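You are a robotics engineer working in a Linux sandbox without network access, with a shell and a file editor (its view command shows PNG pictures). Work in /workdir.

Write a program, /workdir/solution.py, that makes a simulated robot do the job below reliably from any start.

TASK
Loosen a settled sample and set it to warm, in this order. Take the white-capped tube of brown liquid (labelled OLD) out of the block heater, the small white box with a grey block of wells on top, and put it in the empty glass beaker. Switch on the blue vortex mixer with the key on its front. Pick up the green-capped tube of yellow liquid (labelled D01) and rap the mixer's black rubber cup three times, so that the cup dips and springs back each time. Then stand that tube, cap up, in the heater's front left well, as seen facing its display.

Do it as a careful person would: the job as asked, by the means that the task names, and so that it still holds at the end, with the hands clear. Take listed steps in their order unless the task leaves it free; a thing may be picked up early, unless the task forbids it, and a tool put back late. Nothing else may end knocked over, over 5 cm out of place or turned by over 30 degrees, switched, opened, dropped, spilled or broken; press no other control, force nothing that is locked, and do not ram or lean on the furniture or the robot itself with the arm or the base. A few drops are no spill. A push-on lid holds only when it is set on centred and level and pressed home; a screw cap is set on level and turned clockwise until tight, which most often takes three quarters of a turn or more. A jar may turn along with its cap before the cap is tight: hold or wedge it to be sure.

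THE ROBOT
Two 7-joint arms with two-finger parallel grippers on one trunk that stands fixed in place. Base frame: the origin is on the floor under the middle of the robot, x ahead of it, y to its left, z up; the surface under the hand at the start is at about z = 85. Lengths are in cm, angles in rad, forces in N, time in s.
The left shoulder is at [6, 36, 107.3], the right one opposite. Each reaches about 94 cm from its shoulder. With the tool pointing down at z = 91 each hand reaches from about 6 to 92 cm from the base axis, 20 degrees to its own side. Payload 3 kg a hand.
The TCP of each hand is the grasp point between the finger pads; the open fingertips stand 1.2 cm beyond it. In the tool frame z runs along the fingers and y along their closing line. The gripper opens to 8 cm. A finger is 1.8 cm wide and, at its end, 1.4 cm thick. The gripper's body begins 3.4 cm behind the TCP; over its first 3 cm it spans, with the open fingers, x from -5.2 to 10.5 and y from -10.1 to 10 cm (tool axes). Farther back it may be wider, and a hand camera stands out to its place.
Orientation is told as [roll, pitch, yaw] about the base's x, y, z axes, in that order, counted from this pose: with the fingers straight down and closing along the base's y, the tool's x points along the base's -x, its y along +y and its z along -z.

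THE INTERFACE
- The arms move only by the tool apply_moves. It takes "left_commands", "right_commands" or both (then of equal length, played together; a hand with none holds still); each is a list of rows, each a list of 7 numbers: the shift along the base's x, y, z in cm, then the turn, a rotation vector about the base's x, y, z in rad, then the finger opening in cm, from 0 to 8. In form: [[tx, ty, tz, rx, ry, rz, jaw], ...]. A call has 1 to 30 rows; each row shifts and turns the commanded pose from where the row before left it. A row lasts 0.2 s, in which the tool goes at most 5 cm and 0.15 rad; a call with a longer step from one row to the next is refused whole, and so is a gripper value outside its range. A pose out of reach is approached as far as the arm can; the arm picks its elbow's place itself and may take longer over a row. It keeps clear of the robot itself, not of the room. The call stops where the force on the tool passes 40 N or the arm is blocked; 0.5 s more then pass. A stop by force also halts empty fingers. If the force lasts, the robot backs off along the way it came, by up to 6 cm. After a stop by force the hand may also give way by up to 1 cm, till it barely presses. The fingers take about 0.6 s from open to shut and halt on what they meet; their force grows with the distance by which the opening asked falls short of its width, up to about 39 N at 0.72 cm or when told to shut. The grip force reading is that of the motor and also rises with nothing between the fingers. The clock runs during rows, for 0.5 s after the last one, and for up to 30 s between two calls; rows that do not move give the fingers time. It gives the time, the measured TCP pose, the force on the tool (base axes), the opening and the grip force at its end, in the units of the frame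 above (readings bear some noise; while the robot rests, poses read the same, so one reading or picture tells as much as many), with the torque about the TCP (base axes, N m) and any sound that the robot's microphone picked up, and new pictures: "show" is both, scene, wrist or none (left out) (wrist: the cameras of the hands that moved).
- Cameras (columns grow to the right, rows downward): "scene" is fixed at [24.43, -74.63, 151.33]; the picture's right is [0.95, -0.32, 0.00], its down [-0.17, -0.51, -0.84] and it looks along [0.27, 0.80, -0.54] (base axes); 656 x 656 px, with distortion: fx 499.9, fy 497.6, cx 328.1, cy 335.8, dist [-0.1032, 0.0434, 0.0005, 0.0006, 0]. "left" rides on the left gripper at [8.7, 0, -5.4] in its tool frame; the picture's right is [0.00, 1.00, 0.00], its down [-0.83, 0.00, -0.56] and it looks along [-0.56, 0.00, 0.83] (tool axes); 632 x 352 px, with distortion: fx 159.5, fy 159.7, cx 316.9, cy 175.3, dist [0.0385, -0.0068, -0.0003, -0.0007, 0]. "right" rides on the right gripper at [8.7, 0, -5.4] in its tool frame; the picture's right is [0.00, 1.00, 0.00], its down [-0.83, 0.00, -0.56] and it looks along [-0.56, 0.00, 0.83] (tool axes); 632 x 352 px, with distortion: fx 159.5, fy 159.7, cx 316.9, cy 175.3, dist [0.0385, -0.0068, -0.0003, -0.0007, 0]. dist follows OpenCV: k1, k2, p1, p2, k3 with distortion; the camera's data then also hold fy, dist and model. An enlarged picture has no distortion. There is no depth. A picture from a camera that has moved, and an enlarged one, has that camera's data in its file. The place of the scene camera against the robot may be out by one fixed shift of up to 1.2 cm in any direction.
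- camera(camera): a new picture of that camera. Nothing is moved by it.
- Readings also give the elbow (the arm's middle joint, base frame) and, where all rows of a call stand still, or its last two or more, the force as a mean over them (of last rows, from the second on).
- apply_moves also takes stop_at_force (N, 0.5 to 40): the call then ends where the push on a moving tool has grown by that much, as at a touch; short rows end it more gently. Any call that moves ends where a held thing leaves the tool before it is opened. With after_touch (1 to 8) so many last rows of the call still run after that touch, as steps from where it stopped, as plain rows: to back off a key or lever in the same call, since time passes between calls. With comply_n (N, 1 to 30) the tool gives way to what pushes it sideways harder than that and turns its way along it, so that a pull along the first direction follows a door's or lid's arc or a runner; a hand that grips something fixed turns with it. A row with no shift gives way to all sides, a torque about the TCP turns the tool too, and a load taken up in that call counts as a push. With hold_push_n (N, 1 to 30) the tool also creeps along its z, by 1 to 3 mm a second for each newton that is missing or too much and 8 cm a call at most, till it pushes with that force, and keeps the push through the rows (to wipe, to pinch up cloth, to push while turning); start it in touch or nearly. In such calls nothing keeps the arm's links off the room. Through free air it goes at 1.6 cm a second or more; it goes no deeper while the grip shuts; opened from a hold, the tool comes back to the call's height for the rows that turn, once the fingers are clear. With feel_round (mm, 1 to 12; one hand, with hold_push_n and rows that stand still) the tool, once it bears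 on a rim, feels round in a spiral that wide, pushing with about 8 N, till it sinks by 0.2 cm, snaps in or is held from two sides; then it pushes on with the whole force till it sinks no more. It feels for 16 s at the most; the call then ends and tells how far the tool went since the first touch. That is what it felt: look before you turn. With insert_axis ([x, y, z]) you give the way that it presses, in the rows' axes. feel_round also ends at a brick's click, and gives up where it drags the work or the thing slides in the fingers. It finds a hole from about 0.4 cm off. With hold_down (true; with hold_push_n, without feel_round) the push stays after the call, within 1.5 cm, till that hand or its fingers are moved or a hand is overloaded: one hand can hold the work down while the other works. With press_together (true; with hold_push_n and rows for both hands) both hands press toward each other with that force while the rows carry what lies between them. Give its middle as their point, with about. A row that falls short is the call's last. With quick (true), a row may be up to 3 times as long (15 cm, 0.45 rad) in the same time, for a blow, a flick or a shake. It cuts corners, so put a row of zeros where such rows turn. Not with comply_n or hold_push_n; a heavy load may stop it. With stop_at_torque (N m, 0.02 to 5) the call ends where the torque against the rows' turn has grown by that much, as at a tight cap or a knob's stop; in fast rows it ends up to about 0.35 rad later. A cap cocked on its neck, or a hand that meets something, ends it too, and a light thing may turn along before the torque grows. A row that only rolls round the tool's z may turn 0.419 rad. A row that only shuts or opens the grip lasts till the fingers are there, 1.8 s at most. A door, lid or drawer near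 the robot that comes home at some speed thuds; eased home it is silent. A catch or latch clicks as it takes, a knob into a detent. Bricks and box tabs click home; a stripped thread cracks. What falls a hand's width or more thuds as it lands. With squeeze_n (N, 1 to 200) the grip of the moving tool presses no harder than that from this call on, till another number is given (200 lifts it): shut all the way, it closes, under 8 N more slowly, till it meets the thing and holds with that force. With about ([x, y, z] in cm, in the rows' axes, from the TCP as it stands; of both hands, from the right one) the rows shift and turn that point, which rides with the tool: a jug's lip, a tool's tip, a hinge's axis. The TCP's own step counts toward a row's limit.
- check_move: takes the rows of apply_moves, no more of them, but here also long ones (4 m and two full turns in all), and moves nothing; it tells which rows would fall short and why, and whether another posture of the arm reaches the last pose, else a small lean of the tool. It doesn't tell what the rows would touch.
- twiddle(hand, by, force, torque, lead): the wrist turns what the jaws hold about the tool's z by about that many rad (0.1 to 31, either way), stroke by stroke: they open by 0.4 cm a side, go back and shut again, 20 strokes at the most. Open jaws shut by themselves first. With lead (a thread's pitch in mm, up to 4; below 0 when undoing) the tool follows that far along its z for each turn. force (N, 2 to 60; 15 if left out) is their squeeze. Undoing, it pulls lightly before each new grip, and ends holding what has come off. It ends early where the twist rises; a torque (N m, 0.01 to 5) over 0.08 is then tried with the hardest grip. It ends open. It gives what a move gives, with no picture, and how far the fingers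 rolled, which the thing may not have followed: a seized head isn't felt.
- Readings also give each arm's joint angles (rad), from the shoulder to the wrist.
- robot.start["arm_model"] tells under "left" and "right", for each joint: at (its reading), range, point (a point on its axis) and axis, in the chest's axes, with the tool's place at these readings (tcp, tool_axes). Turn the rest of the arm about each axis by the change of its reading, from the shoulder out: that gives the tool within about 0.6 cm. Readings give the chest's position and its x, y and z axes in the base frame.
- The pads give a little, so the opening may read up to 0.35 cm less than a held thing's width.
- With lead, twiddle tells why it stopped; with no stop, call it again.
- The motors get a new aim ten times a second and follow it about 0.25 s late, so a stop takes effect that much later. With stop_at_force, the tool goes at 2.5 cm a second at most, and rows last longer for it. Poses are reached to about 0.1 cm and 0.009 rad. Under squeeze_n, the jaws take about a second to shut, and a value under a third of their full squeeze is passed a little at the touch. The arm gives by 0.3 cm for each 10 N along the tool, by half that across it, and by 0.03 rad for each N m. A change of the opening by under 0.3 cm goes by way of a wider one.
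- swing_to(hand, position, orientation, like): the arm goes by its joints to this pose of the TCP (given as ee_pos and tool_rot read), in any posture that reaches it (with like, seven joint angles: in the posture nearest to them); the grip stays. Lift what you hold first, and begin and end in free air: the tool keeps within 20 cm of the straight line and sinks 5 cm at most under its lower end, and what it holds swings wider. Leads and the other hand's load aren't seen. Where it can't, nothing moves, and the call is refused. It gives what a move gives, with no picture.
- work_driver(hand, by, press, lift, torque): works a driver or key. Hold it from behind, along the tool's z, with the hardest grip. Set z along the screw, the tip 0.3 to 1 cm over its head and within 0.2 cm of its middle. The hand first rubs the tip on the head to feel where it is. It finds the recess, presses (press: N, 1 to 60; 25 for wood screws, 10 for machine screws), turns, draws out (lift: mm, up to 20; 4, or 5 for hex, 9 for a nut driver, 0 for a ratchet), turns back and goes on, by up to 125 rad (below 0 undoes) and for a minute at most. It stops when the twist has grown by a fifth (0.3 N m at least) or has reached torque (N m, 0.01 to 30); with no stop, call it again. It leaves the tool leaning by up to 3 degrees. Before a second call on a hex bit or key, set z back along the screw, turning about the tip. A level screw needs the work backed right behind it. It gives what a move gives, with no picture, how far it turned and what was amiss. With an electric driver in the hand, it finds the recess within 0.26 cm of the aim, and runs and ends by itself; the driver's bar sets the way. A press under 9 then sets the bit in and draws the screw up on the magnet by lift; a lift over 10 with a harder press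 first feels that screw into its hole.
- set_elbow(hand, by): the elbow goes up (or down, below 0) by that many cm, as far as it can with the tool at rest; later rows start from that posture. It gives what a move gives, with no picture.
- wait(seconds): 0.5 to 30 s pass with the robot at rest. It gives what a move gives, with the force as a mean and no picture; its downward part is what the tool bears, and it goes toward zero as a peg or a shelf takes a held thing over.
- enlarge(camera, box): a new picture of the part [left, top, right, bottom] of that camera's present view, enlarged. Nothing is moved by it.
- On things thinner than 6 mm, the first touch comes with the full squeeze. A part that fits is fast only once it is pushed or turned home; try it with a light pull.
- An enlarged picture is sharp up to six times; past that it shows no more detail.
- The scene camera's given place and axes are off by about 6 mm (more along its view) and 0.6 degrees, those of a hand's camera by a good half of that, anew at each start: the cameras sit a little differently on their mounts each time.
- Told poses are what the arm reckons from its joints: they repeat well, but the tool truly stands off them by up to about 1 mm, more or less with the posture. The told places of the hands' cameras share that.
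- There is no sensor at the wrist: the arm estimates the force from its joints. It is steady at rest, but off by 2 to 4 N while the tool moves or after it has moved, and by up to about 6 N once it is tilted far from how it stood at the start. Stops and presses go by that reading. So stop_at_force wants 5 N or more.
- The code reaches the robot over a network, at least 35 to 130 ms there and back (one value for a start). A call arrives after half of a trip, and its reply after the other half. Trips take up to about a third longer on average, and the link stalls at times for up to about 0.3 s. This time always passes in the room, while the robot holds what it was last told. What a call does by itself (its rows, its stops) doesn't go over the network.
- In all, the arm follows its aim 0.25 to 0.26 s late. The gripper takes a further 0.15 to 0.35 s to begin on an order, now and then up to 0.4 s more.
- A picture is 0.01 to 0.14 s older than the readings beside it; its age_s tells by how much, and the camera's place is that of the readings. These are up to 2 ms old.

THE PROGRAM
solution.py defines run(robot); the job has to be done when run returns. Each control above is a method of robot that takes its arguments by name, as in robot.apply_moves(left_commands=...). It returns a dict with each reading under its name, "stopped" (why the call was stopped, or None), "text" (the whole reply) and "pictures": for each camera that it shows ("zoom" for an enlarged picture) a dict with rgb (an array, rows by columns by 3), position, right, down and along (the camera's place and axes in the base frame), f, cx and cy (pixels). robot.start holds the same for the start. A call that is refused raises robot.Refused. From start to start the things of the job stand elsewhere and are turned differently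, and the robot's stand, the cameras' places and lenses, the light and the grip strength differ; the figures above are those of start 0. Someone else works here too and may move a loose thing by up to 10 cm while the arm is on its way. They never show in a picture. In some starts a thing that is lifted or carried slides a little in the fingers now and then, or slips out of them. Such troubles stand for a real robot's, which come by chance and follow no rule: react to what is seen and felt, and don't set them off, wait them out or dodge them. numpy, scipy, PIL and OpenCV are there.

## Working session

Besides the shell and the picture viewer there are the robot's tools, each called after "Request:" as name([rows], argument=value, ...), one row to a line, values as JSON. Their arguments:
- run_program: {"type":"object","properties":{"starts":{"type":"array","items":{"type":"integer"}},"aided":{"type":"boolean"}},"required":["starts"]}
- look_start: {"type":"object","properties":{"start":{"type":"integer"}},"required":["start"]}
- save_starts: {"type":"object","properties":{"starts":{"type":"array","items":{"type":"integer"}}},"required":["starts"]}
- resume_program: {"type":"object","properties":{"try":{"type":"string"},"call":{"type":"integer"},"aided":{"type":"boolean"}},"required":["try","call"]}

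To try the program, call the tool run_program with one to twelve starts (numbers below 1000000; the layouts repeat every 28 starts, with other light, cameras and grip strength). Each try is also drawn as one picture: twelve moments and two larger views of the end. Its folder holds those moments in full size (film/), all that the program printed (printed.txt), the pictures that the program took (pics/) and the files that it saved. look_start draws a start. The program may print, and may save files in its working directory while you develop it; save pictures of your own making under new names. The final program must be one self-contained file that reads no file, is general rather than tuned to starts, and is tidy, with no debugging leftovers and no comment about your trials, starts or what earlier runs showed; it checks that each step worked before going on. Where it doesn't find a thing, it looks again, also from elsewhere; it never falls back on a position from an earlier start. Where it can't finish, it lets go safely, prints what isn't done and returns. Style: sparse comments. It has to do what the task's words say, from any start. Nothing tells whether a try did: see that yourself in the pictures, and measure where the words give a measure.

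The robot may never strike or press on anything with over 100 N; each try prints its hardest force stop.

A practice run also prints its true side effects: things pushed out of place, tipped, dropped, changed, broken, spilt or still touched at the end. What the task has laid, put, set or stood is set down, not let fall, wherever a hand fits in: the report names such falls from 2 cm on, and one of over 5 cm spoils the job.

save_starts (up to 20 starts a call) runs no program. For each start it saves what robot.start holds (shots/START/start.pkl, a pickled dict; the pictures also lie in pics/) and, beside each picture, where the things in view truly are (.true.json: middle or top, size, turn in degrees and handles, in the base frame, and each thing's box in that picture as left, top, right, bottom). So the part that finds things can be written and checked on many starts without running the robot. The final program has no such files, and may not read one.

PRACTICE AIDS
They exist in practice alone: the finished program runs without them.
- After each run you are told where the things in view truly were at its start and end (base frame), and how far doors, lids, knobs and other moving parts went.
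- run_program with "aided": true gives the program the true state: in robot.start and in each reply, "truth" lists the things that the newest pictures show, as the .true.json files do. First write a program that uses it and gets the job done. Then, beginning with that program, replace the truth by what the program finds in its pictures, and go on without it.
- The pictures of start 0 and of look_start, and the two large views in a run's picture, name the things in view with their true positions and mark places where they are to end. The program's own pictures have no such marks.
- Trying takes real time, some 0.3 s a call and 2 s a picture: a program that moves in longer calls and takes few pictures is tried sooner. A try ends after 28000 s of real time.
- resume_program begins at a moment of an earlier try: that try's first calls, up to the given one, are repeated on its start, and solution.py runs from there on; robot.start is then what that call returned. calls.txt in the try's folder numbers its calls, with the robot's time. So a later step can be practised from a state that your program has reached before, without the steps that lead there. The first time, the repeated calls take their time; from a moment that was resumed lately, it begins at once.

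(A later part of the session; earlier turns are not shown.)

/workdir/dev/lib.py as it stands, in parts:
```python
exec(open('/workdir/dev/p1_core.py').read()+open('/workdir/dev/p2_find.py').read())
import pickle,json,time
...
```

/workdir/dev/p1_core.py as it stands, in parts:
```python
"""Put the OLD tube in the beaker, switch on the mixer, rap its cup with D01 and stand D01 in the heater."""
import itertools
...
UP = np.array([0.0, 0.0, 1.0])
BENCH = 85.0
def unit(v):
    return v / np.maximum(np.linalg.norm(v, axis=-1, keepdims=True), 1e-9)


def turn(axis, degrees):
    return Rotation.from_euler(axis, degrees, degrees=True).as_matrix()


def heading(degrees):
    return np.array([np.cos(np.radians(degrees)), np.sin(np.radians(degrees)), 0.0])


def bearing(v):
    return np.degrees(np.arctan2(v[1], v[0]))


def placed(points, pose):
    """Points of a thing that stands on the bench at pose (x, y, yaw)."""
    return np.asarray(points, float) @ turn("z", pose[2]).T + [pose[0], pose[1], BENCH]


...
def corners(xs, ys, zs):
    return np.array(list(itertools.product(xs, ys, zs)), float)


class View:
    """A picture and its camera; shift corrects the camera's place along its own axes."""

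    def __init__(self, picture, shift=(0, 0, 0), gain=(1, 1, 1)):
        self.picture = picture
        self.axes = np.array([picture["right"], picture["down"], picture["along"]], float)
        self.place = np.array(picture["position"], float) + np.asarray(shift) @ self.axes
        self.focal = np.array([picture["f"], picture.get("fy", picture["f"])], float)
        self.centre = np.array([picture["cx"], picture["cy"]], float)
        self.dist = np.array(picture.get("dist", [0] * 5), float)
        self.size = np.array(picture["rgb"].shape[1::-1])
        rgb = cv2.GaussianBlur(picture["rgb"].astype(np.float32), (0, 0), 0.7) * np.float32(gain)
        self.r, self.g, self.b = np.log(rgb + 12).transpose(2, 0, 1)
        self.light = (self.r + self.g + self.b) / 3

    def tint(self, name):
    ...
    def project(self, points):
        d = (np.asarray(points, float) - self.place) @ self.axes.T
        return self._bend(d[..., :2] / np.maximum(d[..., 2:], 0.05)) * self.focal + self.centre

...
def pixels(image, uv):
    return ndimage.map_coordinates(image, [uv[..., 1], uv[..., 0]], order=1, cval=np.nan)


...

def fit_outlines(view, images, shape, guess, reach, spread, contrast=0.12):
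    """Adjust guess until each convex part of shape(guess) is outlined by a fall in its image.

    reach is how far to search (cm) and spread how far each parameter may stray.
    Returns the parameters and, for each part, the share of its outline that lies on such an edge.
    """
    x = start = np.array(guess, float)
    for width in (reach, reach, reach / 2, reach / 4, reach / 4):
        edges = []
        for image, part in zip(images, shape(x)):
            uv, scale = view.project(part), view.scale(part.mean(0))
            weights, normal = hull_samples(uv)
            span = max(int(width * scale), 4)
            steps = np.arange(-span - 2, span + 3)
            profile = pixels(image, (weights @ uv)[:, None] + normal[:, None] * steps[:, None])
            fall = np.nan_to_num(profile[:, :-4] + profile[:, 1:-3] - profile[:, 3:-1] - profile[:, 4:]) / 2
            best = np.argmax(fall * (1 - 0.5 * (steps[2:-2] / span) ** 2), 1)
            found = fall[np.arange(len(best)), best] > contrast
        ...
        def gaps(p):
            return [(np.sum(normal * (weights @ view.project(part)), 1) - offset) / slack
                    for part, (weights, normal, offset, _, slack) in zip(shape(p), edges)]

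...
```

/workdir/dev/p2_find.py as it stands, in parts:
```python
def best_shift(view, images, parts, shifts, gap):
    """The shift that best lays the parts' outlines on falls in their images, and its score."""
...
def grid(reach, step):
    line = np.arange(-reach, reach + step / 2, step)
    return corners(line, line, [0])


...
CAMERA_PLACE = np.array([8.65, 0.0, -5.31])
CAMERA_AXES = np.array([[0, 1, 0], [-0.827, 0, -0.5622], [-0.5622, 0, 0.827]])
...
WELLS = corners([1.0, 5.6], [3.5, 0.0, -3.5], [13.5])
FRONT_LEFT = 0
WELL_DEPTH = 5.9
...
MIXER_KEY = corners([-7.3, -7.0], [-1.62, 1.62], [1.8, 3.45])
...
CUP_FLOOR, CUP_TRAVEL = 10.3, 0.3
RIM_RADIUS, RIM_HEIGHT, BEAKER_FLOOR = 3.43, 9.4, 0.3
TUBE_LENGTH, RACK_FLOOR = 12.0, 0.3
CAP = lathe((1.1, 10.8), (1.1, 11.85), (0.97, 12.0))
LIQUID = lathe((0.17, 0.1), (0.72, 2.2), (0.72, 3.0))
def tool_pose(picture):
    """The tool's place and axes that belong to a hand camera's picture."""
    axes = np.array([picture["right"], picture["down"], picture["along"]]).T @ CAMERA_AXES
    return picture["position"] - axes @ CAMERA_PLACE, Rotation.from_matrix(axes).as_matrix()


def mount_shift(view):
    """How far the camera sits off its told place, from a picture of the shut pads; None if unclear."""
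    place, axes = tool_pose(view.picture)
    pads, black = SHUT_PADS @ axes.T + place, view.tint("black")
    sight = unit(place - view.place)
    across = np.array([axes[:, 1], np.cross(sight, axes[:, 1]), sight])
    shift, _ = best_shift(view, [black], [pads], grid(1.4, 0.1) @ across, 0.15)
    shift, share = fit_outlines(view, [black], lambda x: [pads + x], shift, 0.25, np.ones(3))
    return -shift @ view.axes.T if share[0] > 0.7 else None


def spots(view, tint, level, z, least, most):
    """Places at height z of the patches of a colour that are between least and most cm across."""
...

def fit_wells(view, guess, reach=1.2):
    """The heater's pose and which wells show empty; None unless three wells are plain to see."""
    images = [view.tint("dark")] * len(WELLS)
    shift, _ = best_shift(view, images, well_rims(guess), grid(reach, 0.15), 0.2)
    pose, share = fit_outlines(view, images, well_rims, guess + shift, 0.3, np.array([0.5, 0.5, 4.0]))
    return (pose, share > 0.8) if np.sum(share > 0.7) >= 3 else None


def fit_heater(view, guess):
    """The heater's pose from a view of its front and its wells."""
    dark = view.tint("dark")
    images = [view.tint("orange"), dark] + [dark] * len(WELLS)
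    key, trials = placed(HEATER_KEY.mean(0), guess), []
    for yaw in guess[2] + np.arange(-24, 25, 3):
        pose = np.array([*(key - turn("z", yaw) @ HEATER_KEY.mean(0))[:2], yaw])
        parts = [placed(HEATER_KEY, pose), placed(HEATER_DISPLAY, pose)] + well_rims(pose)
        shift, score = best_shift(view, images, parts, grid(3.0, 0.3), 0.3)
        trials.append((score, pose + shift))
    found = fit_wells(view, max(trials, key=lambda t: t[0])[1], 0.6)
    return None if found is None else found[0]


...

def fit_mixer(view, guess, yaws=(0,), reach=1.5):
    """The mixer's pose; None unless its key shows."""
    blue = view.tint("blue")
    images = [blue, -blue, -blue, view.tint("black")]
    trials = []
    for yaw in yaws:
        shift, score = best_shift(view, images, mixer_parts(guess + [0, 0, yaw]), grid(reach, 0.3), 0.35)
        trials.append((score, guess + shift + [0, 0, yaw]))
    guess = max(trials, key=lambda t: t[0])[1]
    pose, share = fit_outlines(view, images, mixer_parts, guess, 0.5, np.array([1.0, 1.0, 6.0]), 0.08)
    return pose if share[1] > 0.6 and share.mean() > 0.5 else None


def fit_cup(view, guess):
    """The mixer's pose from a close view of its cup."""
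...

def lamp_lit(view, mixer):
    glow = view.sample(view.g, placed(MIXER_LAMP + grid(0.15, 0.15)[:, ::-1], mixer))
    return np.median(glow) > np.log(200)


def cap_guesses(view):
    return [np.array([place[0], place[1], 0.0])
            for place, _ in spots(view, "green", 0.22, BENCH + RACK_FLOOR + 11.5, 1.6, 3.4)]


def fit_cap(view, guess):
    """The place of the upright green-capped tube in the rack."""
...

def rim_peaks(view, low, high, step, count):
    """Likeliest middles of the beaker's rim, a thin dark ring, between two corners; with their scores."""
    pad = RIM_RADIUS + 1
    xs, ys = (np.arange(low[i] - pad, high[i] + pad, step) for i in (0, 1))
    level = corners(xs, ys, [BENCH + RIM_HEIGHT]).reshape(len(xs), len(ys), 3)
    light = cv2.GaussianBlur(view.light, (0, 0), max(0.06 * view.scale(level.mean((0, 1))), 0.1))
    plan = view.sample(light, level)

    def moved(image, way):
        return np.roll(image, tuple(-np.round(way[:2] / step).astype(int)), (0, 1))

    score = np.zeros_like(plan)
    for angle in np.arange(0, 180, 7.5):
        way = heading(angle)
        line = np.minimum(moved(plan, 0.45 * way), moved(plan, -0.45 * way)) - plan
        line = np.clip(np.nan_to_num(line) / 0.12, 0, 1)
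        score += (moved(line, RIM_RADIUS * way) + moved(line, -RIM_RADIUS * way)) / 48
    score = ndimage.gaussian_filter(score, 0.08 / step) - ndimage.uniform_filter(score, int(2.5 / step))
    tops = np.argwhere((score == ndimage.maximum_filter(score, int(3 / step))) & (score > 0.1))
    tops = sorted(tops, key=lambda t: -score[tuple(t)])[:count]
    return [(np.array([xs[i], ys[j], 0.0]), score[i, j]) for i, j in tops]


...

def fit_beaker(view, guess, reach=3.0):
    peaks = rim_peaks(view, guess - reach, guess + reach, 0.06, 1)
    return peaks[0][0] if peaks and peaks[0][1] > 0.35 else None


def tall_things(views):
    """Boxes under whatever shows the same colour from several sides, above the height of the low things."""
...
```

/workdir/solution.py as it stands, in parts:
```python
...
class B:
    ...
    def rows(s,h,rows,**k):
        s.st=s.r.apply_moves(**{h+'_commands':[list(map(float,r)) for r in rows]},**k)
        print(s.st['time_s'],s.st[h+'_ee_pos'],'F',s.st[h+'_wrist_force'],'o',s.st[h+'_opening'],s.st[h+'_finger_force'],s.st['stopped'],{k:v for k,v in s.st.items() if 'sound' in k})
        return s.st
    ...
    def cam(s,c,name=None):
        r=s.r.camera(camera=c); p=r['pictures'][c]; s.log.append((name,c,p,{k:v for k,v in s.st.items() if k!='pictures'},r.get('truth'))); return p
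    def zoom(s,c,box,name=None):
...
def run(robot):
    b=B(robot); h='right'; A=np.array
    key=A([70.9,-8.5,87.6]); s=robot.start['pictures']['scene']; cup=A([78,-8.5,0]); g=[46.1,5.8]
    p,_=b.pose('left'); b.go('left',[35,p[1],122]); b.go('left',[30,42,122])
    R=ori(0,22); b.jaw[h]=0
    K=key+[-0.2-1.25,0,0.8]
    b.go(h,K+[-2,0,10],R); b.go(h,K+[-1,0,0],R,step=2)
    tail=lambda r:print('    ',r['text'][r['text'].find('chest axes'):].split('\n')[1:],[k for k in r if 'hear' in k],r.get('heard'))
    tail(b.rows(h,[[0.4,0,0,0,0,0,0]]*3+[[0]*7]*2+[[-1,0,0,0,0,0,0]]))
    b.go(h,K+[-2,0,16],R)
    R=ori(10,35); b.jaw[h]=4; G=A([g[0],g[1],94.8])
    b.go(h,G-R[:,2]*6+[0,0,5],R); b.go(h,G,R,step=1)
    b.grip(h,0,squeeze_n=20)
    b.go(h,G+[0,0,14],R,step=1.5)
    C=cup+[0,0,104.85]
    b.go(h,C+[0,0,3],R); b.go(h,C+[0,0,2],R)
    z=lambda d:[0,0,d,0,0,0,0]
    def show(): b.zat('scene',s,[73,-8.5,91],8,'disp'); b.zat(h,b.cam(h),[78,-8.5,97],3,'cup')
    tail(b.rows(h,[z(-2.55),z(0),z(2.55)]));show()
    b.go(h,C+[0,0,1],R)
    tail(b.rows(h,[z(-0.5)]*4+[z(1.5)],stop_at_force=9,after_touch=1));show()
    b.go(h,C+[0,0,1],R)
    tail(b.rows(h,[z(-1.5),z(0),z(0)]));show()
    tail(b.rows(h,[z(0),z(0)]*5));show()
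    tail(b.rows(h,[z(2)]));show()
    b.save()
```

```bash
cd /workdir/dev; python3 - <<'E'
s=open('p1_core.py').read()
s=s.replace("shift=(0, 0, 0), gain=(1, 1, 1)):","shift=(0, 0, 0)):").replace(" * np.float32(gain)","")
s=s.replace('''def fit_outlines(view, images, shape,''','''def fit_outlines(views, images, shape,''')
s=s.replace('''    x = start = np.array(guess, float)
''','''    x = start = np.array(guess, float)
    views = views if isinstance(views, list) else [views] * len(images)
''')
s=s.replace("for image, part in zip(images, shape(x)):","for view, image, part in zip(views, images, shape(x)):")
s=s.replace("for part, (weights, normal, offset, _, slack) in zip(shape(p), edges)]","for view, part, (weights, normal, offset, _, slack) in zip(views, shape(p), edges)]")
open('p1_core.py','w').write(s)
s=open('p2_find.py').read()
s=s.replace('''    return [np.array([place[0], place[1], 0.0])
            for place, _ in spots(view, "green", 0.22, BENCH + RACK_FLOOR + 11.5, 1.6, 3.4)]
''','''    return [np.array([place[0], place[1], 0.0])
            for place, uv in spots(view, "green", 0.22, BENCH + RACK_FLOOR + 11.5, 1.6, 3.4)
            if np.median(pixels(view.tint("yellow"), uv)) > 0.25]
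''')
s=s.replace('''def rim_peaks(''','''def tube_points(points, tip, axis):
    """Points of a tube whose tip is at tip and whose cap lies along axis."""
    return points @ aligned(UP, axis).T + tip


def fit_held_tube(views, tip, axis):
    """Tip and axis (tool axes) of the held green-capped tube, from views of its cap and its liquid."""
    images = [views[0].tint("green"), views[1].tint("yellow")]
    poses = [tool_pose(view.picture) for view in views]

    def held(x):
        swing = Rotation.from_euler("yx", x[:2], degrees=True).as_matrix()
        return swing @ (tip + x[2] * axis + x[3] * np.cross(axis, [0, 1, 0])) + [0, x[4], 0], swing @ axis

    def shape(x):
        return [tube_points(part, *held(x)) @ axes.T + place for part, (place, axes) in zip((CAP, LIQUID), poses)]

    def score(x):
        return sum(best_shift(view, [image], [part], grid(0.2, 0.2), 0.2)[1]
                   for view, image, part in zip(views, images, shape(x)))

    guess = max(([swing, 0, slide, 0, 0] for swing in np.arange(-30, 31, 2.0)
                 for slide in np.arange(-0.9, 1.3, 0.3)), key=score)
    x, share = fit_outlines(views, images, shape, guess, 0.35, np.array([4, 2, 0.4, 0.2, 0.1]), 0.08)
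    return held(x) if share[0] > 0.4 and share[1] > 0.5 else None


def rim_peaks(''')
open('p2_find.py','w').write(s)
s=open('p1_core.py').read()
s=s.replace('''def heading(''','''def aligned(a, b):
    """The smallest rotation that takes unit vector a to b."""
    cross = np.cross(a, b)
    return Rotation.from_rotvec(unit(cross) * np.arctan2(np.linalg.norm(cross), a @ b)).as_matrix()


def heading(''')
open('p1_core.py','w').write(s)
E
cat > p3_plan.py <<'E'


DOWN = np.diag([-1.0, 1.0, -1.0])
UPPER_ARM, FOREARM, WRIST_OFFSET, TOOL_LENGTH = 32.66, 39.28, 8.8, 20.7
HAND_BALLS = np.array(
    [(0, y, z, r) for z, r, w in ((-5.3, 2.0, 8.1), (-7.6, 2.7, 7.4), (-9.4, 3.0, 7.0)) for y in np.linspace(-w, w, 9)]
    + [(-3.8, y, z, 1.6) for y in (-0.7, 0.7) for z in (-4.9, -6.8)]
    + [(9.0, 0, -5.6, 2.0), (6.2, 0, -7.4, 1.0), (4.2, 0, -8.6, 1.0), (0, 7, -13.5, 2.6), (0, -7, -13.5, 2.6)]
    + [(0, 0, z, 4.6) for z in (-13, -17, -21, -26)])


def orient(yaw, tilt, roll=0, spin=0):
    """Tool axes with the fingers tilted from straight down toward the heading yaw."""
    return turn("z", yaw) @ turn("y", -tilt) @ turn("x", roll) @ turn("z", spin) @ DOWN


def shifted(pose, by):
    return pose[0] + by, pose[1]


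class Hold:
    """Where a tube sits in the hand: its tip and the way to its cap, in tool axes."""

    def __init__(self, tip, axis):
        self.tip, self.axis = tip, axis

    @classmethod
    def under_cap(cls, tilt):
        axis = orient(0, tilt).T @ UP
        return cls(-(TUBE_LENGTH - 2.5) * axis, axis)

    def pose(self, tip, yaw, lean=0):
        """The tool pose that puts the tip there, with the tube's foot leaning toward the heading yaw."""
        upright = aligned(DOWN @ self.axis, UP) @ DOWN
        axes = turn("z", yaw) @ turn("y", -lean) @ upright
        return tip - axes @ self.tip, axes

    def balls(self):
        return np.array([[*(self.tip + s * self.axis), r] for s, r in ((0.4, 0.4), (2, 0.9), (4, 0.9), (6, 0.9))])


def box(pose, middle, half, top, radius=0.0):
    """An upright box with rounded sides that stands on the bench."""
    return [*placed([*middle, 0], pose)[:2], pose[2], half[0], half[1], radius, BENCH + top]


def heater_boxes(pose):
    return [box(pose, (0, 0), (9.2, 7.0), 7.2, 1.0), box(pose, (3.3, 0), (4.5, 5.5), 13.5)]


def mixer_boxes(pose):
    return [box(pose, (0, 0), (5.6, 4.5), 5.8, 1.3), box(pose, (0, 0), (0, 0), 7.8, 4.3),
            box(pose, (0, 0), (0, 0), 9.0, 3.0), box(pose, (0, 0), (0, 0), 11.6, 1.65)]


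def box_distances(points, boxes):
    """Distance from each point (rows) to each box (columns)."""
    boxes = np.asarray(boxes, float).reshape(-1, 7)
    dx, dy = points[:, :1] - boxes[:, 0], points[:, 1:2] - boxes[:, 1]
    c, s = np.cos(np.radians(boxes[:, 2])), np.sin(np.radians(boxes[:, 2]))
    a, b = abs(c * dx + s * dy) - boxes[:, 3], abs(c * dy - s * dx) - boxes[:, 4]
    side = np.hypot(np.maximum(a, 0), np.maximum(b, 0)) + np.minimum(np.maximum(a, b), 0) - boxes[:, 5]
    over = points[:, 2:3] - boxes[:, 6]
    return np.hypot(np.maximum(side, 0), np.maximum(over, 0)) + np.minimum(np.maximum(side, over), 0)


class Stuck(Exception):
    pass


class Dropped(Exception):
    pass


class Arm:
    """One arm with its gripper and camera."""

    def __init__(self, robot, name):
        self.robot, self.name, self.reading = robot, name, robot.start
        self.side = 1 if name == "left" else -1
        self.shoulder = np.add(robot.start["chest position"], robot.start["arm_model"][name]["point"][0])
        self.first = robot.start["pictures"][name]
        self.pose = tool_pose(self.first)
        self.shift = np.zeros(3)
        self.jaw = 8.0
        self.hold = None

    def read(self, name):
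        return np.array(self.reading[f"{self.name}_{name}"], float)

    def outward(self, point):
        return bearing(point - self.shoulder)

    def twist(self, pose):
        """The hand's heading, counted the way that its last joint can turn."""
        away = self.outward(pose[0])
        return away - self.side * ((self.side * (away - bearing(pose[1][:, 1]) + 90) + 135) % 360 - 135)

    def joints(self, pose):
        """Wrist and elbow for a tool pose, with the elbow up, and the reach left over."""
        along = pose[1][:, 2]
        top = pose[0] - TOOL_LENGTH * along
        level = unit((top - self.shoulder) * [1, 1, 0])
        ahead, forearm = np.cross(along, np.cross(level, -UP)), level
        for _ in range(5):
            wrist = top - WRIST_OFFSET * unit(forearm - (forearm @ along) * along + 0.2 * ahead)
            span = np.linalg.norm(wrist - self.shoulder)
            line = (wrist - self.shoulder) / span
            rise = unit(UP - line[2] * line)
            part = min((span ** 2 + UPPER_ARM ** 2 - FOREARM ** 2) / (2 * span), UPPER_ARM)
            elbow = self.shoulder + part * line + np.sqrt(max(UPPER_ARM ** 2 - part ** 2, 0)) * rise
            forearm = unit(unit(wrist - elbow) - 0.21 * rise)
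        return wrist, elbow, UPPER_ARM + FOREARM - span

    def room(self, pose, boxes, extra=None):
        """The clearance of the hand's body and the arm, and of any extra balls; far below 0 out of reach."""
        wrist, elbow, spare = self.joints(pose)
        if spare < 0.45 or not -100 < self.side * (self.outward(pose[0]) - self.twist(pose)) < 195:
            return -20 + min(spare, 0)
        balls = HAND_BALLS if extra is None else np.vstack([HAND_BALLS, extra])
        points = np.vstack([balls[:, :3] @ pose[1].T + pose[0], np.linspace(wrist, elbow, 6)])
        gaps = np.c_[box_distances(points, boxes), points[:, 2] - BENCH].min(1)
        return np.min(gaps - np.r_[balls[:, 3], np.full(6, 6.0)])

    def strain(self, poses, boxes):
        """How unwelcome these poses are; infinite if the arm cannot take one."""
        room = min(self.room(pose, boxes) for pose in poses)
        if room < 0.2:
            return np.inf
        spare = min(self.joints(pose)[2] for pose in poses)
        askew = abs(self.twist(poses[0]) - self.outward(poses[0][0]))
        return max(3 - room, 0) ** 2 + 0.3 * max(3 - spare, 0) ** 2 + min(askew / 45, 1.5) ** 2

    def between(self, a, b, step):
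        """Poses from a (left out) to b, one for each row."""
        twists = self.twist(a), self.twist(b)
        start = turn("z", -twists[0]) @ a[1]
        swing = Rotation.from_matrix(turn("z", -twists[1]) @ b[1] @ start.T).as_rotvec()
        angle = np.linalg.norm(swing) + abs(np.radians(twists[1] - twists[0]))
        n = int(max(np.ceil(np.linalg.norm(b[0] - a[0]) / step), np.ceil(angle / 0.13), 1))
        return [(a[0] + t * (b[0] - a[0]),
                 turn("z", np.interp(t, (0, 1), twists)) @ Rotation.from_rotvec(t * swing).as_matrix() @ start)
                for t in np.arange(1, n + 1) / n]

    def play(self, rows, **options):
        """Run rows of shifts and turns; tells whether the call was stopped."""
        rows = [[*map(float, row), self.jaw] for row in rows]
        self.reading = self.robot.apply_moves(**{f"{self.name}_commands": rows}, **options)
        self.pose = self.read("ee_pos"), Rotation.from_euler("xyz", self.read("tool_rot")).as_matrix() @ DOWN
        if self.hold and self.jaw == 0 and self.read("opening") < 0.9:
            self.hold = None
            raise Dropped
        return bool(self.reading["stopped"])

    def move(self, *goals, step=3.0, **options):
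        """Go straight from goal to goal; tells whether the arm was stopped on the way."""
        path = [self.pose]
        for k, goal in enumerate(goals):
            path += path[-1:] * (k > 0) + self.between(path[-1], goal, step)
        rows = [np.r_[b[0] - a[0], Rotation.from_matrix(b[1] @ a[1].T).as_rotvec()] for a, b in zip(path, path[1:])]
        return any(self.play(rows[i:i + 30], **options) for i in range(0, len(rows), 30))

    def go(self, *goals, step=3.0):
        """Move through free air and make sure of arriving."""
        for _ in range(3):
            stopped = self.move(*goals, step=step)
            off = np.linalg.norm(self.pose[0] - goals[-1][0])
            askew = Rotation.from_matrix(self.pose[1] @ goals[-1][1].T).magnitude()
            if off < 0.3 and askew < 0.03:
                return
            if stopped and off > 1.5 and "force" in self.reading["stopped"]:
                break
            goals = goals[-1:]
        raise Stuck(f"the {self.name} hand did not get where it was sent")

    def travel(self, goal, boxes):
        """Go to a pose by the shortest of a few routes that keeps clear of the boxes."""
        half = max(self.jaw, self.read("opening")) / 2
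        extra = [(0, s * (half + y), z, r) for s in (-1, 1) for y, z, r in ((0.7, 0.2, 1.0), (1.7, -2.2, 1.2))]
        extra = np.vstack([extra, self.hold.balls()]) if self.hold else np.array(extra)
        need = min(2.5, self.room(self.pose, boxes, extra), self.room(goal, boxes, extra)) - 0.25
        detours = [np.array(d, float) for d in ((0, 0, 0), (0, 0, 5), (0, 0, 11), (0, 0, 20), (-9, 0, 4), (-18, 0, 8))]
        routes = [[self.pose, shifted(self.pose, a), shifted(goal, b), goal] for a in detours for b in detours]
        routes.sort(key=lambda r: np.linalg.norm(np.diff([pose[0] for pose in r], axis=0), axis=1).sum())
        best, most = None, min(need, 0.3)
        for route in routes:
            room = min(self.room(pose, boxes, extra)
                       for a, b in zip(route, route[1:]) for pose in self.between(a, b, 2.0))
            if room >= most:
                best, most = route, room
            if room >= need:
                break
        if best is None:
            raise Stuck(f"the {self.name} hand has no clear way")
        self.go(*[b for a, b in zip(best[:2], best[1:3]) if np.any(a[0] != b[0]) and np.any(b[0] != goal[0])], goal)

    def grip(self, opening, **options):
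        self.jaw = float(opening)
        self.play([np.zeros(6)], **options)
        return self.read("opening")

    def push(self):
        """The force on the tool at rest."""
        self.play([np.zeros(6)] * 3)
        return self.read("wrist_force")

    def heard(self, sound):
        return sound in str(self.reading.get("heard", ""))

    def view(self, picture):
        self.pose = tool_pose(picture)
        return View(picture, self.shift)

    def look(self):
        return self.view(self.robot.camera(camera=self.name)["pictures"][self.name])

    def zoom(self, point, radius):
        """An enlarged view of the ball round a point."""
        axes = CAMERA_AXES @ self.pose[1].T
        place = self.pose[0] + self.pose[1] @ CAMERA_PLACE
        wide = View({**self.first, "position": place, "right": axes[0], "down": axes[1], "along": axes[2]}, self.shift)
        uv = wide.project(point + radius * np.vstack([np.eye(3), -np.eye(3)]))
        low = np.clip(uv.min(0), 0, wide.size - 40)
        high = np.clip(uv.max(0), low + 40, wide.size)
        reply = self.robot.enlarge(camera=self.name, box=[int(v) for v in (*low, *high)])
        return self.view(reply["pictures"]["zoom"])
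E
cat > p4_job.py <<'E'


def cheapest(options, what):
    """The option (cost first) that costs least."""
    best = min(options, key=lambda option: option[0], default=(np.inf,))
    if not np.isfinite(best[0]):
        raise Stuck(f"no hand can {what}")
    return best


def watching(point, yaw, distance, steep, tilt):
    """The tool pose whose camera looks down on a point from that distance, steep degrees below level."""
    axes = orient(yaw, tilt)
    camera = point + distance * (np.sin(np.radians(steep)) * UP - np.cos(np.radians(steep)) * heading(yaw))
    return camera - axes @ CAMERA_PLACE, axes


class Job:
    STEPS = ("put the OLD tube in the beaker", "switch on the mixer", "rap the cup three times",
             "stand D01 in the front left well")
    FINDERS = {
        "heater": (heater_guesses, fit_heater, (-3, 0, 9), 13),
        "mixer": (mixer_guesses, lambda view, guess: fit_mixer(view, guess, range(-45, 46, 9), 3.6), (0, 0, 6), 11),
        "tube": (cap_guesses, fit_cap, (0, 0, 11.5), 5),
        "beaker": (beaker_guesses, fit_beaker, (0, 0, RIM_HEIGHT), 8),
    }

    def __init__(self, robot):
        self.robot = robot
        self.arms = [Arm(robot, "right"), Arm(robot, "left")]
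        self.at, self.others, self.done, self.raps = {}, [], [], 0
        self.old_well = None
        self.home = None

    def boxes(self):
        found = list(self.others)
        if "heater" in self.at:
            found += heater_boxes(self.at["heater"])
            if self.old_well is not None:
                found.append(box(self.at["heater"], WELLS[self.old_well, :2], (0, 0), 19.6, 1.2))
        if "mixer" in self.at:
            found += mixer_boxes(self.at["mixer"])
        if "tube" in self.at:
            found.append(box(self.at["tube"], (0, 0), (0, 0), 12.3, 1.3))
        if "beaker" in self.at:
            found.append(box(self.at["beaker"], (0, 0), (0, 0), *((12.3, 4.6) if self.done else (9.5, 3.8))))
        return found

    def rest(self, arm):
        return np.array([32.0, 40.0 * arm.side, BENCH + 39]), orient(0, 0)

    def park(self, arm):
        goal = self.rest(arm)
        if np.linalg.norm(arm.pose[0] - goal[0]) > 3:
            if arm.pose[0][2] < BENCH + 27:
                arm.travel(shifted(arm.pose, [min(0, 62 - arm.pose[0][0]), 0, BENCH + 30 - arm.pose[0][2]]), self.boxes())
            arm.go((np.array([goal[0][0] + 5, arm.pose[0][1], goal[0][2]]), goal[1]), goal, step=4)

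    def take_turn(self, arm):
        for other in self.arms:
            if other is not arm:
                self.park(other)

    def calibrate(self, arm, place):
        """Find where the camera sits on its mount, with the bench behind the shut pads."""
        arm.jaw = 0.0
        for yaw, tilt in ((0, -35), (-30 * arm.side, -25), (0, -45)):
            arm.go((place, orient(yaw, tilt)), step=4)
            arm.grip(0, squeeze_n=20)
            shift = mount_shift(arm.zoom(arm.pose[0], 2.8))
            if shift is not None:
                arm.shift = shift
                arm.jaw = 8.0
                return
        raise Stuck(f"the {arm.name} camera does not show its fingers")

    def spot(self, arm, view, names):
        """Look closely at whatever in the view may be one of these things; tells which were found."""
        found = []
        for name in names:
            guesses, fit, middle, radius = self.FINDERS[name]
            for guess in guesses(view):
                pose = fit(arm.zoom(placed(middle, guess), radius), guess)
                if pose is not None:
                    self.at[name] = pose
                    found.append(name)
                    break
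        return found

    def find(self, arm, name):
        """Find a thing anew, from where the hand is and then from elsewhere."""
        if self.spot(arm, arm.look(), [name]):
            return
        for x, y, tilt in ((42, -15, 15), (42, -35, 15), (42, 5, 15), (55, -25, 20), (55, 0, 20), (36, -15, -5)):
            pose = np.array([x, y + 8 * (arm.side + 1), BENCH + 36]), orient(0, tilt)
            arm.travel(pose, self.boxes())
            if self.spot(arm, arm.look(), [name]):
                return
        raise Stuck(f"the {name} is not to be found")

    def survey(self):
        right, left = self.arms
        views = []
        for arm, places in ((left, ((36, 20, -10),)), (right, ((40, -30, 0), (42, -5, 0)))):
            arm.go((np.array([38.0, arm.pose[0][1], BENCH + 38]), orient(0, 0)), step=4)
            self.calibrate(arm, np.array([*places[0][:2], BENCH + 38.0]))
            views.append(View(arm.first, arm.shift))
            for x, y, yaw in places:
                arm.go((np.array([x, y, BENCH + 38.0]), orient(yaw, 20)), step=4)
                views.append(arm.look())
                if arm is right:
                    self.spot(arm, views[-1], [name for name in self.FINDERS if name not in self.at])
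            if arm is left:
                self.park(arm)
        self.others = [[x, y, yaw, a, b, 2.0, top + 1.5] for x, y, yaw, a, b, top, _ in tall_things(views)]
        for name in self.FINDERS:
            if name not in self.at:
                self.find(right, name)
        modelled = mixer_boxes(self.at["mixer"]) + [box(self.at["tube"], (0, 0), (0, 0), 12.3, 1.3)]
        self.others = [b for b in self.others
                       if box_distances(np.array([[b[0], b[1], BENCH]]), modelled).min() > 1]

    def well(self, index):
        return placed(WELLS[index], self.at["heater"])

    def see_wells(self, arm):
        """Measure the heater's wells from close by; tells which show empty, or None."""
        found = fit_wells(arm.zoom(placed(WELLS.mean(0), self.at["heater"]), 6), self.at["heater"])
        if found is None:
            return None
        self.at["heater"], empty = found
        return empty

    def upright_ways(self, arm, hold, tip, lift, boxes, turns=(-30, -20, -10, 0, 10, 20, 30)):
        """(cost, yaw) of each way to raise or lower an upright tube there."""
        ways = []
        for yaw in arm.outward(tip) + np.array(turns):
            pose = hold.pose(tip, yaw)
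            ways.append((arm.strain([pose, shifted(pose, lift * UP)], boxes), yaw))
        return ways

    def well_way(self, arm, hold, index):
        return min(self.upright_ways(arm, hold, self.well(index) - WELL_DEPTH * UP, WELL_DEPTH + 1.5, self.boxes()))

    def beaker_way(self, arm, hold):
        return min(self.upright_ways(arm, hold, placed(BEAKER_FLOOR * UP, self.at["beaker"]), 11, self.boxes(),
                                     range(-90, 121, 10)))

    def rack_way(self, arm, hold):
        tube, self.at = self.at["tube"], {name: pose for name, pose in self.at.items() if name != "tube"}
        way = min(self.upright_ways(arm, hold, placed(RACK_FLOOR * UP, tube), 13.5, self.boxes(), range(-80, 81, 10)))
        self.at["tube"] = tube
        return way

    def cup_way(self, arm, hold):
        floor, boxes, ways = placed(CUP_FLOOR * UP, self.at["mixer"]), self.boxes(), []
        for yaw, lean in itertools.product(arm.outward(floor) + np.arange(-30, 31, 10), range(0, 27, 2)):
            pose = hold.pose(floor, yaw, lean)
            rise = pose[1] @ hold.axis
            ways.append((arm.strain([shifted(pose, -0.7 * rise), shifted(pose, 3 * rise)], boxes) + lean / 5, yaw, lean))
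        return min(ways)

    def grasp(self, arm, hold, tip, yaw, lift):
        """Take the upright tube whose tip is there and lift it; tells whether it came."""
        pose = hold.pose(tip, yaw)
        before = shifted(pose, -4.5 * pose[1][:, 2])
        arm.jaw = 4.0
        arm.go(before)
        arm.go(pose, step=1.5)
        if not 1.3 < arm.grip(0, squeeze_n=30) < 1.95:
            arm.grip(4)
            arm.go(before, shifted(before, 5 * UP), step=1.5)
            return False
        arm.hold, self.home = hold, (tip, yaw)
        arm.go(shifted(arm.pose, lift * UP), step=1.5)
        return True

    def lower(self, arm, pose):
        """Lower the held tube to a pose, or till it meets something; tells how far short it ended."""
        idle = arm.push()[2]
        for _ in range(5):
            stopped = arm.move(pose, step=0.5, stop_at_force=10)
            short = arm.pose[0][2] - pose[0][2]
            if not stopped or short < 0.35:
                break
            arm.move(shifted(arm.pose, -0.2 * UP))
            if arm.push()[2] > idle + 6:
                break
        return arm.pose[0][2] - pose[0][2]

    def take_old(self):
        well = FRONT_LEFT
        options = []
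        for arm, tilt in itertools.product(self.arms, range(25, 60, 5)):
            hold = Hold.under_cap(tilt)
            cost, yaw = self.well_way(arm, hold, well)
            options.append((cost + self.beaker_way(arm, hold)[0] + abs(tilt - 30) / 20, arm, hold, yaw))
        _, arm, hold, yaw = cheapest(options, "carry the OLD tube")
        self.take_turn(arm)
        for _ in range(3):
            self.old_well = well
            arm.jaw = 4.0
            arm.travel(shifted(hold.pose(self.well(well) + 2 * UP, yaw), -3 * heading(yaw)), self.boxes())
            empty = self.see_wells(arm)
            if empty is None:
                self.find(arm, "heater")
                continue
            self.old_well = None
            if self.grasp(arm, hold, self.well(well) - WELL_DEPTH * UP, yaw, WELL_DEPTH + 1.5):
                return arm
        raise Stuck("the OLD tube could not be taken")

    def put_in_beaker(self, arm):
        for _ in range(8):
            _, yaw = cheapest([self.beaker_way(arm, arm.hold)], "reach into the beaker")
            known = self.at["beaker"]
            arm.travel(arm.hold.pose(placed((RIM_HEIGHT + 2) * UP, known), yaw), self.boxes())
            place = fit_beaker(arm.zoom(placed(RIM_HEIGHT * UP, known), 6), known)
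            if place is None:
                self.find(arm, "beaker")
                continue
            self.at["beaker"] = place
            if np.linalg.norm(place - known) < 1:
                break
        else:
            raise Stuck("the beaker does not stay in view")
        bottom = arm.hold.pose(placed(BEAKER_FLOOR * UP, place), yaw)
        arm.go(shifted(bottom, (RIM_HEIGHT + 1.5) * UP))
        arm.go(shifted(bottom, 2.5 * UP), step=1.5)
        self.lower(arm, shifted(bottom, -0.1 * UP))
        # The fingertips are inside the rim: opened wider, they would wedge in the beaker.
        arm.hold = None
        arm.grip(2.5)
        arm.go(shifted(arm.pose, 2.2 * UP), step=0.8)
        arm.grip(4)
        arm.go(shifted(arm.pose, 9 * UP), step=2)
        arm.zoom(placed(RIM_HEIGHT * UP, place), 6)

    def see_mixer(self, arm):
        """Measure the mixer from in front of it; tells whether its lamp is lit."""
        for distance, steep in ((22, 45), (26, 50), (22, 55)):
            mixer = self.at["mixer"]
            pose = watching(placed(MIXER_KEY.mean(0), mixer), mixer[2], distance, steep, 25)
            arm.travel(pose, self.boxes())
            view = arm.zoom(placed((-3, 0, 5.5), mixer), 8)
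            pose = fit_mixer(view, mixer, (-4, 0, 4))
            if pose is not None:
                self.at["mixer"] = pose
                return lamp_lit(view, pose)
            self.find(arm, "mixer")
        raise Stuck("the mixer's key is not to be seen")

    def key_way(self, arm):
        """(cost, pose) for touching the key with the leading corner of the shut fingers."""
        mixer, boxes, ways = self.at["mixer"], self.boxes(), []
        inward, key = heading(mixer[2]), placed([-7.3, 0, 2.65], mixer)
        tips = corners([-0.93, 0.93], [-1.3, 1.3], [1.2])
        for yaw, tilt, roll, spin in itertools.product(range(-40, 41, 10), range(16, 41, 4), (-14, -7, 0, 7, 14), (0, 180)):
            axes = orient(mixer[2] + yaw, tilt, roll, spin)
            ends = tips @ axes.T
            lead = ends @ inward
            share = np.exp((lead - lead.max()) / 0.4)
            touch = share @ ends / share.sum()
            pose = key - touch - (lead.max() - touch @ inward) * inward, axes
            cost = arm.strain([shifted(pose, 0.3 * inward), shifted(pose, -1.2 * inward)], boxes)
            ways.append((cost + (yaw / 30) ** 2 + (roll / 14) ** 2 + spin / 90, pose))
        return min(ways, key=lambda way: way[0])

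    def switch_on(self):
        _, arm = cheapest([(self.key_way(arm)[0], arm) for arm in self.arms], "reach the mixer's key")
        self.take_turn(arm)
        arm.jaw, depth = 0.0, 0.33
        for _ in range(5):
            if self.see_mixer(arm):
                return
            _, pose = cheapest([self.key_way(arm)], "reach the mixer's key")
            inward = heading(self.at["mixer"][2])
            ready = shifted(pose, -1.2 * inward)
            arm.travel(ready, self.boxes())
            arm.zoom(arm.pose[0], 4)
            for _ in range(3):
                press = pose[0] + depth * inward - arm.pose[0]
                arm.play([np.r_[press / 3, 0, 0, 0]] * 3 + [np.zeros(6)] * 2 + [np.r_[-press, 0, 0, 0]])
                if arm.heard("click") or depth > 0.7:
                    break
                depth += 0.15
        raise Stuck("the mixer's lamp does not light")

    def take_sample(self):
        options = []
        for arm, tilt in itertools.product(self.arms, range(25, 60, 5)):
            hold = Hold.under_cap(tilt)
            cost = sum(way[0] for way in (self.rack_way(arm, hold), self.cup_way(arm, hold),
                                          self.well_way(arm, hold, FRONT_LEFT)))
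            options.append((cost + abs(tilt - 30) / 20, arm, hold))
        _, arm, hold = cheapest(options, "carry D01 to both the cup and the well")
        self.take_turn(arm)
        for _ in range(5):
            _, yaw = cheapest([self.rack_way(arm, hold)], "reach D01")
            known = self.at["tube"]
            arm.jaw = 4.0
            arm.travel(shifted(hold.pose(placed(8 * UP, known), yaw), -2.5 * heading(yaw)), self.boxes())
            place = fit_cap(arm.zoom(placed(11.5 * UP, known), 3.5), known)
            if place is None:
                self.find(arm, "tube")
                continue
            self.at["tube"] = place
            if np.linalg.norm(place - known) < 1.5 and self.grasp(arm, hold, placed(RACK_FLOOR * UP, place), yaw, 13.5):
                del self.at["tube"]
                return arm
        raise Stuck("D01 could not be taken")

    def see_hold(self, arm):
        """Measure how the green-capped tube sits in the hand; tells how far its tip has moved, or None."""
        hold = arm.hold
        views = [arm.zoom(arm.pose[0] + arm.pose[1] @ (hold.tip + up * hold.axis), radius)
                 for up, radius in ((11.2, 2.2), (1.8, 4.5))]
        found = fit_held_tube(views, hold.tip, hold.axis)
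        if found is None:
            return None
        arm.hold = Hold(*found)
        return np.linalg.norm(arm.hold.tip - hold.tip)

    def rap(self, arm):
        depth = CUP_TRAVEL + 0.3
        for _ in range(8):
            _, yaw, lean = cheapest([self.cup_way(arm, arm.hold)], "reach the cup")
            known = self.at["mixer"]
            pose = arm.hold.pose(placed(CUP_FLOOR * UP, known), yaw, lean)
            arm.travel(shifted(pose, 3 * pose[1] @ arm.hold.axis), self.boxes())
            moved = self.see_hold(arm)
            mixer = fit_cup(arm.zoom(placed(11 * UP, known), 3), known)
            if mixer is None:
                self.find(arm, "mixer")
                continue
            self.at["mixer"] = mixer
            if moved is None or moved > 1:
                continue
            pose = arm.hold.pose(placed(CUP_FLOOR * UP, mixer), yaw, lean)
            rise = pose[1] @ arm.hold.axis
            arm.go(shifted(pose, 1.6 * rise))
            arm.zoom(placed(11 * UP, known), 3)
            stroke = np.r_[pose[0] - depth * rise - arm.pose[0], 0, 0, 0]
            while self.raps < 3:
                arm.play([stroke, np.zeros(6), np.zeros(6), -stroke])
                if not arm.heard("click"):
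                    depth = min(depth + 0.12, CUP_TRAVEL + 0.7)
                    break
                self.raps += 1
            arm.go(shifted(pose, 3 * rise))
            if self.raps == 3:
                return
        raise Stuck("the cup does not dip")

    def stand_in_well(self, arm):
        for _ in range(6):
            _, yaw = cheapest([self.well_way(arm, arm.hold, FRONT_LEFT)], "reach the well")
            known = self.well(FRONT_LEFT)
            arm.travel(arm.hold.pose(known + 1.5 * UP, yaw), self.boxes())
            moved = self.see_hold(arm)
            empty = self.see_wells(arm)
            if empty is None:
                self.find(arm, "heater")
                continue
            if moved is None or moved > 0.5:
                continue
            top = arm.hold.pose(self.well(FRONT_LEFT), yaw)
            arm.go(shifted(top, 0.6 * UP))
            arm.zoom(known, 3)
            arm.move(shifted(top, 0.5 * UP))
            if self.lower(arm, shifted(top, -(WELL_DEPTH + 0.1) * UP)) < 0.8:
                arm.hold = None
                arm.grip(4)
                arm.go(shifted(arm.pose, -5 * arm.pose[1][:, 2]), step=1.5)
                self.old_well = FRONT_LEFT
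                arm.travel(shifted(top, 2 * UP - 3 * heading(yaw)), self.boxes())
                arm.zoom(known + 3 * UP, 6)
                return
            arm.go(shifted(arm.pose, (top[0][2] + 1.5 - arm.pose[0][2]) * UP), step=1)
        raise Stuck("D01 does not go into the well")

    def work(self):
        self.survey()
        self.put_in_beaker(self.take_old())
        self.done.append(self.STEPS[0])
        self.switch_on()
        self.done.append(self.STEPS[1])
        arm = self.take_sample()
        self.rap(arm)
        self.done.append(self.STEPS[2])
        self.stand_in_well(arm)
        self.done.append(self.STEPS[3])
        self.park(arm)


def run(robot):
    job = Job(robot)
    try:
        job.work()
    except (Stuck, Dropped, robot.Refused) as trouble:
        print("stopped:", repr(trouble))
    print("not done:", [step for step in Job.STEPS if step not in job.done])
E
cat > dbg.py <<'E'


# ---- development harness ----
import pickle as _pk, traceback as _tb, inspect as _ins
_LOG=[]; _TXT=[]
def _note(*a): _TXT.append(' '.join(str(np.round(x,2).tolist()) if isinstance(x,(np.ndarray,float,np.floating)) else str(x) for x in a))
class _Spy:
    def __init__(s,r): s.r=r; s.start=r.start; s.Refused=r.Refused; s.n=0
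    def __getattr__(s,name):
        f=getattr(s.r,name)
        def call(**k):
            who=[x.function for x in _ins.stack(0)[1:6] if x.function not in('play','move','<genexpr>','<listcomp>')]
            out=f(**k); s.n+=1
            if name in('camera','enlarge'):
                p=list(out['pictures'].values())[0]
                _LOG.append(dict(n=s.n,who=who,cam=k['camera'],pic={a:b for a,b in p.items() if a!='rgb'},truth=out.get('truth')))
                _note(s.n,name,who[:3])
            elif name=='apply_moves':
                h='left' if 'left_commands' in k else 'right'
                _note(s.n,out['time_s'],h[0],who[:3],len(k[h+'_commands']),out[h+'_ee_pos'],'F',out[h+'_wrist_force'],'o',out[h+'_opening'],out[h+'_finger_force'],out.get('heard') or '',out['stopped'] or '',out['text'][out['text'].find('chest axes'):].split('\n')[1:] if not out['stopped'] and not out.get('heard') else '')
            return out
        return call
def _wrap(name):
    f=globals()[name]
    def g(*a,**k):
        r=f(*a,**k); _note('   ',name,'->',*(r if isinstance(r,tuple) else [r])); return r
    globals()[name]=g
for _n in ('fit_outlines','mount_shift','fit_wells','fit_heater','fit_mixer','fit_cup','lamp_lit','fit_cap','fit_held_tube','fit_beaker'): _wrap(_n)
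_ch=cheapest
def cheapest(o,w):
    r=_ch(o,w); _note('    plan',w,*[x.name if isinstance(x,Arm) else x.axis if isinstance(x,Hold) else np.r_[x[0],Rotation.from_matrix(x[1]@DOWN).as_euler('xyz',degrees=True)] if isinstance(x,tuple) else x for x in r]); return r
_run=run
_J=Job.__init__
def _init(s,r): _J(s,r); globals()['_job']=s
Job.__init__=_init
def run(robot):
    try: _run(_Spy(robot))
    except Exception: print(_tb.format_exc()[-900:])
    finally:
        _note('others',np.array(_job.others)); _note('at',_job.at)
        open('log.txt','w').write('\n'.join(_TXT)); _pk.dump(dict(log=_LOG,shift={a.name:a.shift for a in _job.arms},at=_job.at,others=_job.others),open('log.pkl','wb'))
E
cat > build.sh <<'E'
cd /workdir/dev; cat p1_core.py p2_find.py p3_plan.py p4_job.py > full.py
if [ "$1" = final ]; then cp full.py ../solution.py; else cat full.py dbg.py $1 > ../solution.py; fi
python3 -m pyflakes full.py 2>/dev/null; python3 -c "import full"
E
sh build.sh; cat > t.py <<'E'
from full import *
import pickle,time
np.set_printoptions(precision=2,suppress=True,linewidth=200)
class Rb: start=pickle.load(open('../shots/0/start.pkl','rb'))
j=Job(Rb)
for a in j.arms: print(a.joints(a.pose),a.twist(a.pose),a.twist((a.pose[0],orient(180,0))))
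for dx,dy in ((0,0),(5,15),(0,20),(15,15),(0,-5)):
    o=np.array([dx,dy,0]); j.at=dict(heater=o+[77,-26,0],mixer=o+[78,-8.5,0],tube=o+[46.1,5.8,0],beaker=o+[53.8,-5,0])
    j.others=[[82.9+dx,-29.5+dy,0,.5,2,1,108.5],[77.5+dx,-51+dy,0,14,13,1,104]]; j.done=[]
    t=time.time()
    for a in j.arms:
        k=j.key_way(a); print(dx,dy,a.name,'key',k[0],k[1][0],Rotation.from_matrix(k[1][1]@DOWN).as_euler('xyz',degrees=True))
    a=j.arms[0]
    for tilt in (30,40,50):
        h=Hold.under_cap(tilt); print('  ',tilt,np.array(j.well_way(a,h,0)),np.array(j.beaker_way(a,h)),np.array(j.rack_way(a,h)),np.array(j.cup_way(a,h)))
print(time.time()-t)
E
python3 t.py
```

```text
(array([ 36.53, -30.79, 138.56]), array([ -2.18, -37.41, 138.87]), np.float64(27.908740388241476)) 0.11426783156894338 180.0
(array([ 41.44,  19.89, 136.69]), array([  5.8 ,  36.08, 139.94]), np.float64(23.149917794908156)) 0.13615149409647742 -180.00000000000003
0 0 right key 3.9389783470950572 [68.96 -7.93 88.41] [ -7. -16.  30.]
0 0 left key 5.3581380003462025 [69.06 -7.87 88.35] [ -7. -20.  20.]
   30 [0.05 0.63] [ 0.06 42.97] [ 0.   46.19] [ 0.   20.91  0.  ]
   40 [ 0.   10.63] [ 0.41 32.97] [ 0.05 36.19] [ 0.   20.91  0.  ]
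   50 [ 0.   10.63] [ 1.65 32.97] [ 0.2  26.19] [ 0.   20.91  0.  ]
5 15 right key 3.939222369327901 [73.96  7.07 88.41] [ -7. -16.  30.]
5 15 left key 4.817428883328027 [74.06  7.13 88.35] [ -7. -20.  20.]
   30 [0.2  0.32] [ 0.01 41.06] [ 0.   51.55] [ 0.86 28.9   4.  ]
   40 [ 0.05 10.32] [ 0.41 41.06] [ 0.16 41.55] [ 0.  28.9  0. ]
   50 [ 0.05 10.32] [ 1.65 41.06] [ 0.2  31.55] [ 0.  28.9  0. ]
0 20 right key 3.9720688317064528 [68.96 12.07 88.41] [ -7. -16.  30.]
0 20 left key 4.729848572360142 [69.06 12.13 88.35] [ -7. -20.  20.]
   30 [0.2  4.96] [ 0.01 46.85] [ 0.   57.02] [ 0.19 33.42  0.  ]
   40 [0.2  4.96] [ 0.41 46.85] [ 0.21 37.02] [ 0.   33.42  0.  ]
   50 [0.2  4.96] [ 1.65 46.85] [ 0.44 27.02] [ 0.   33.42  0.  ]
15 15 right key 11.942585689867956 [84.    5.95 88.01] [-14.  32. 160.]
15 15 left key 4.714242473209486 [84.06  7.13 88.35] [ -7. -20.  20.]
   30 [   inf -11.86] [ 0.01 36.22] [ 0.   45.87] [ 6.35 26.04 26.  ]
   40 [   inf -11.86] [ 0.41 36.22] [ 0.05 35.87] [ 5.88 26.04 22.  ]
   50 [ 0.89 18.14] [ 1.65 36.22] [ 0.2  25.87] [ 6.1  36.04 22.  ]
0 -5 right key 3.962328973779376 [ 68.96 -12.93  88.41] [ -7. -16.  30.]
0 -5 left key 5.514511540632148 [ 69.06 -12.87  88.35] [ -7. -20.  20.]
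   30 [0.   6.74] [ 0.06 38.55] [ 0.   42.54] [ 0.   17.36  0.  ]
   40 [0.   6.74] [ 0.41 28.55] [ 0.05 32.54] [ 0.   17.36  0.  ]
   50 [0.   6.74] [ 1.65 28.55] [ 0.06 32.54] [ 0.   17.36  0.  ]
1.116818904876709
```

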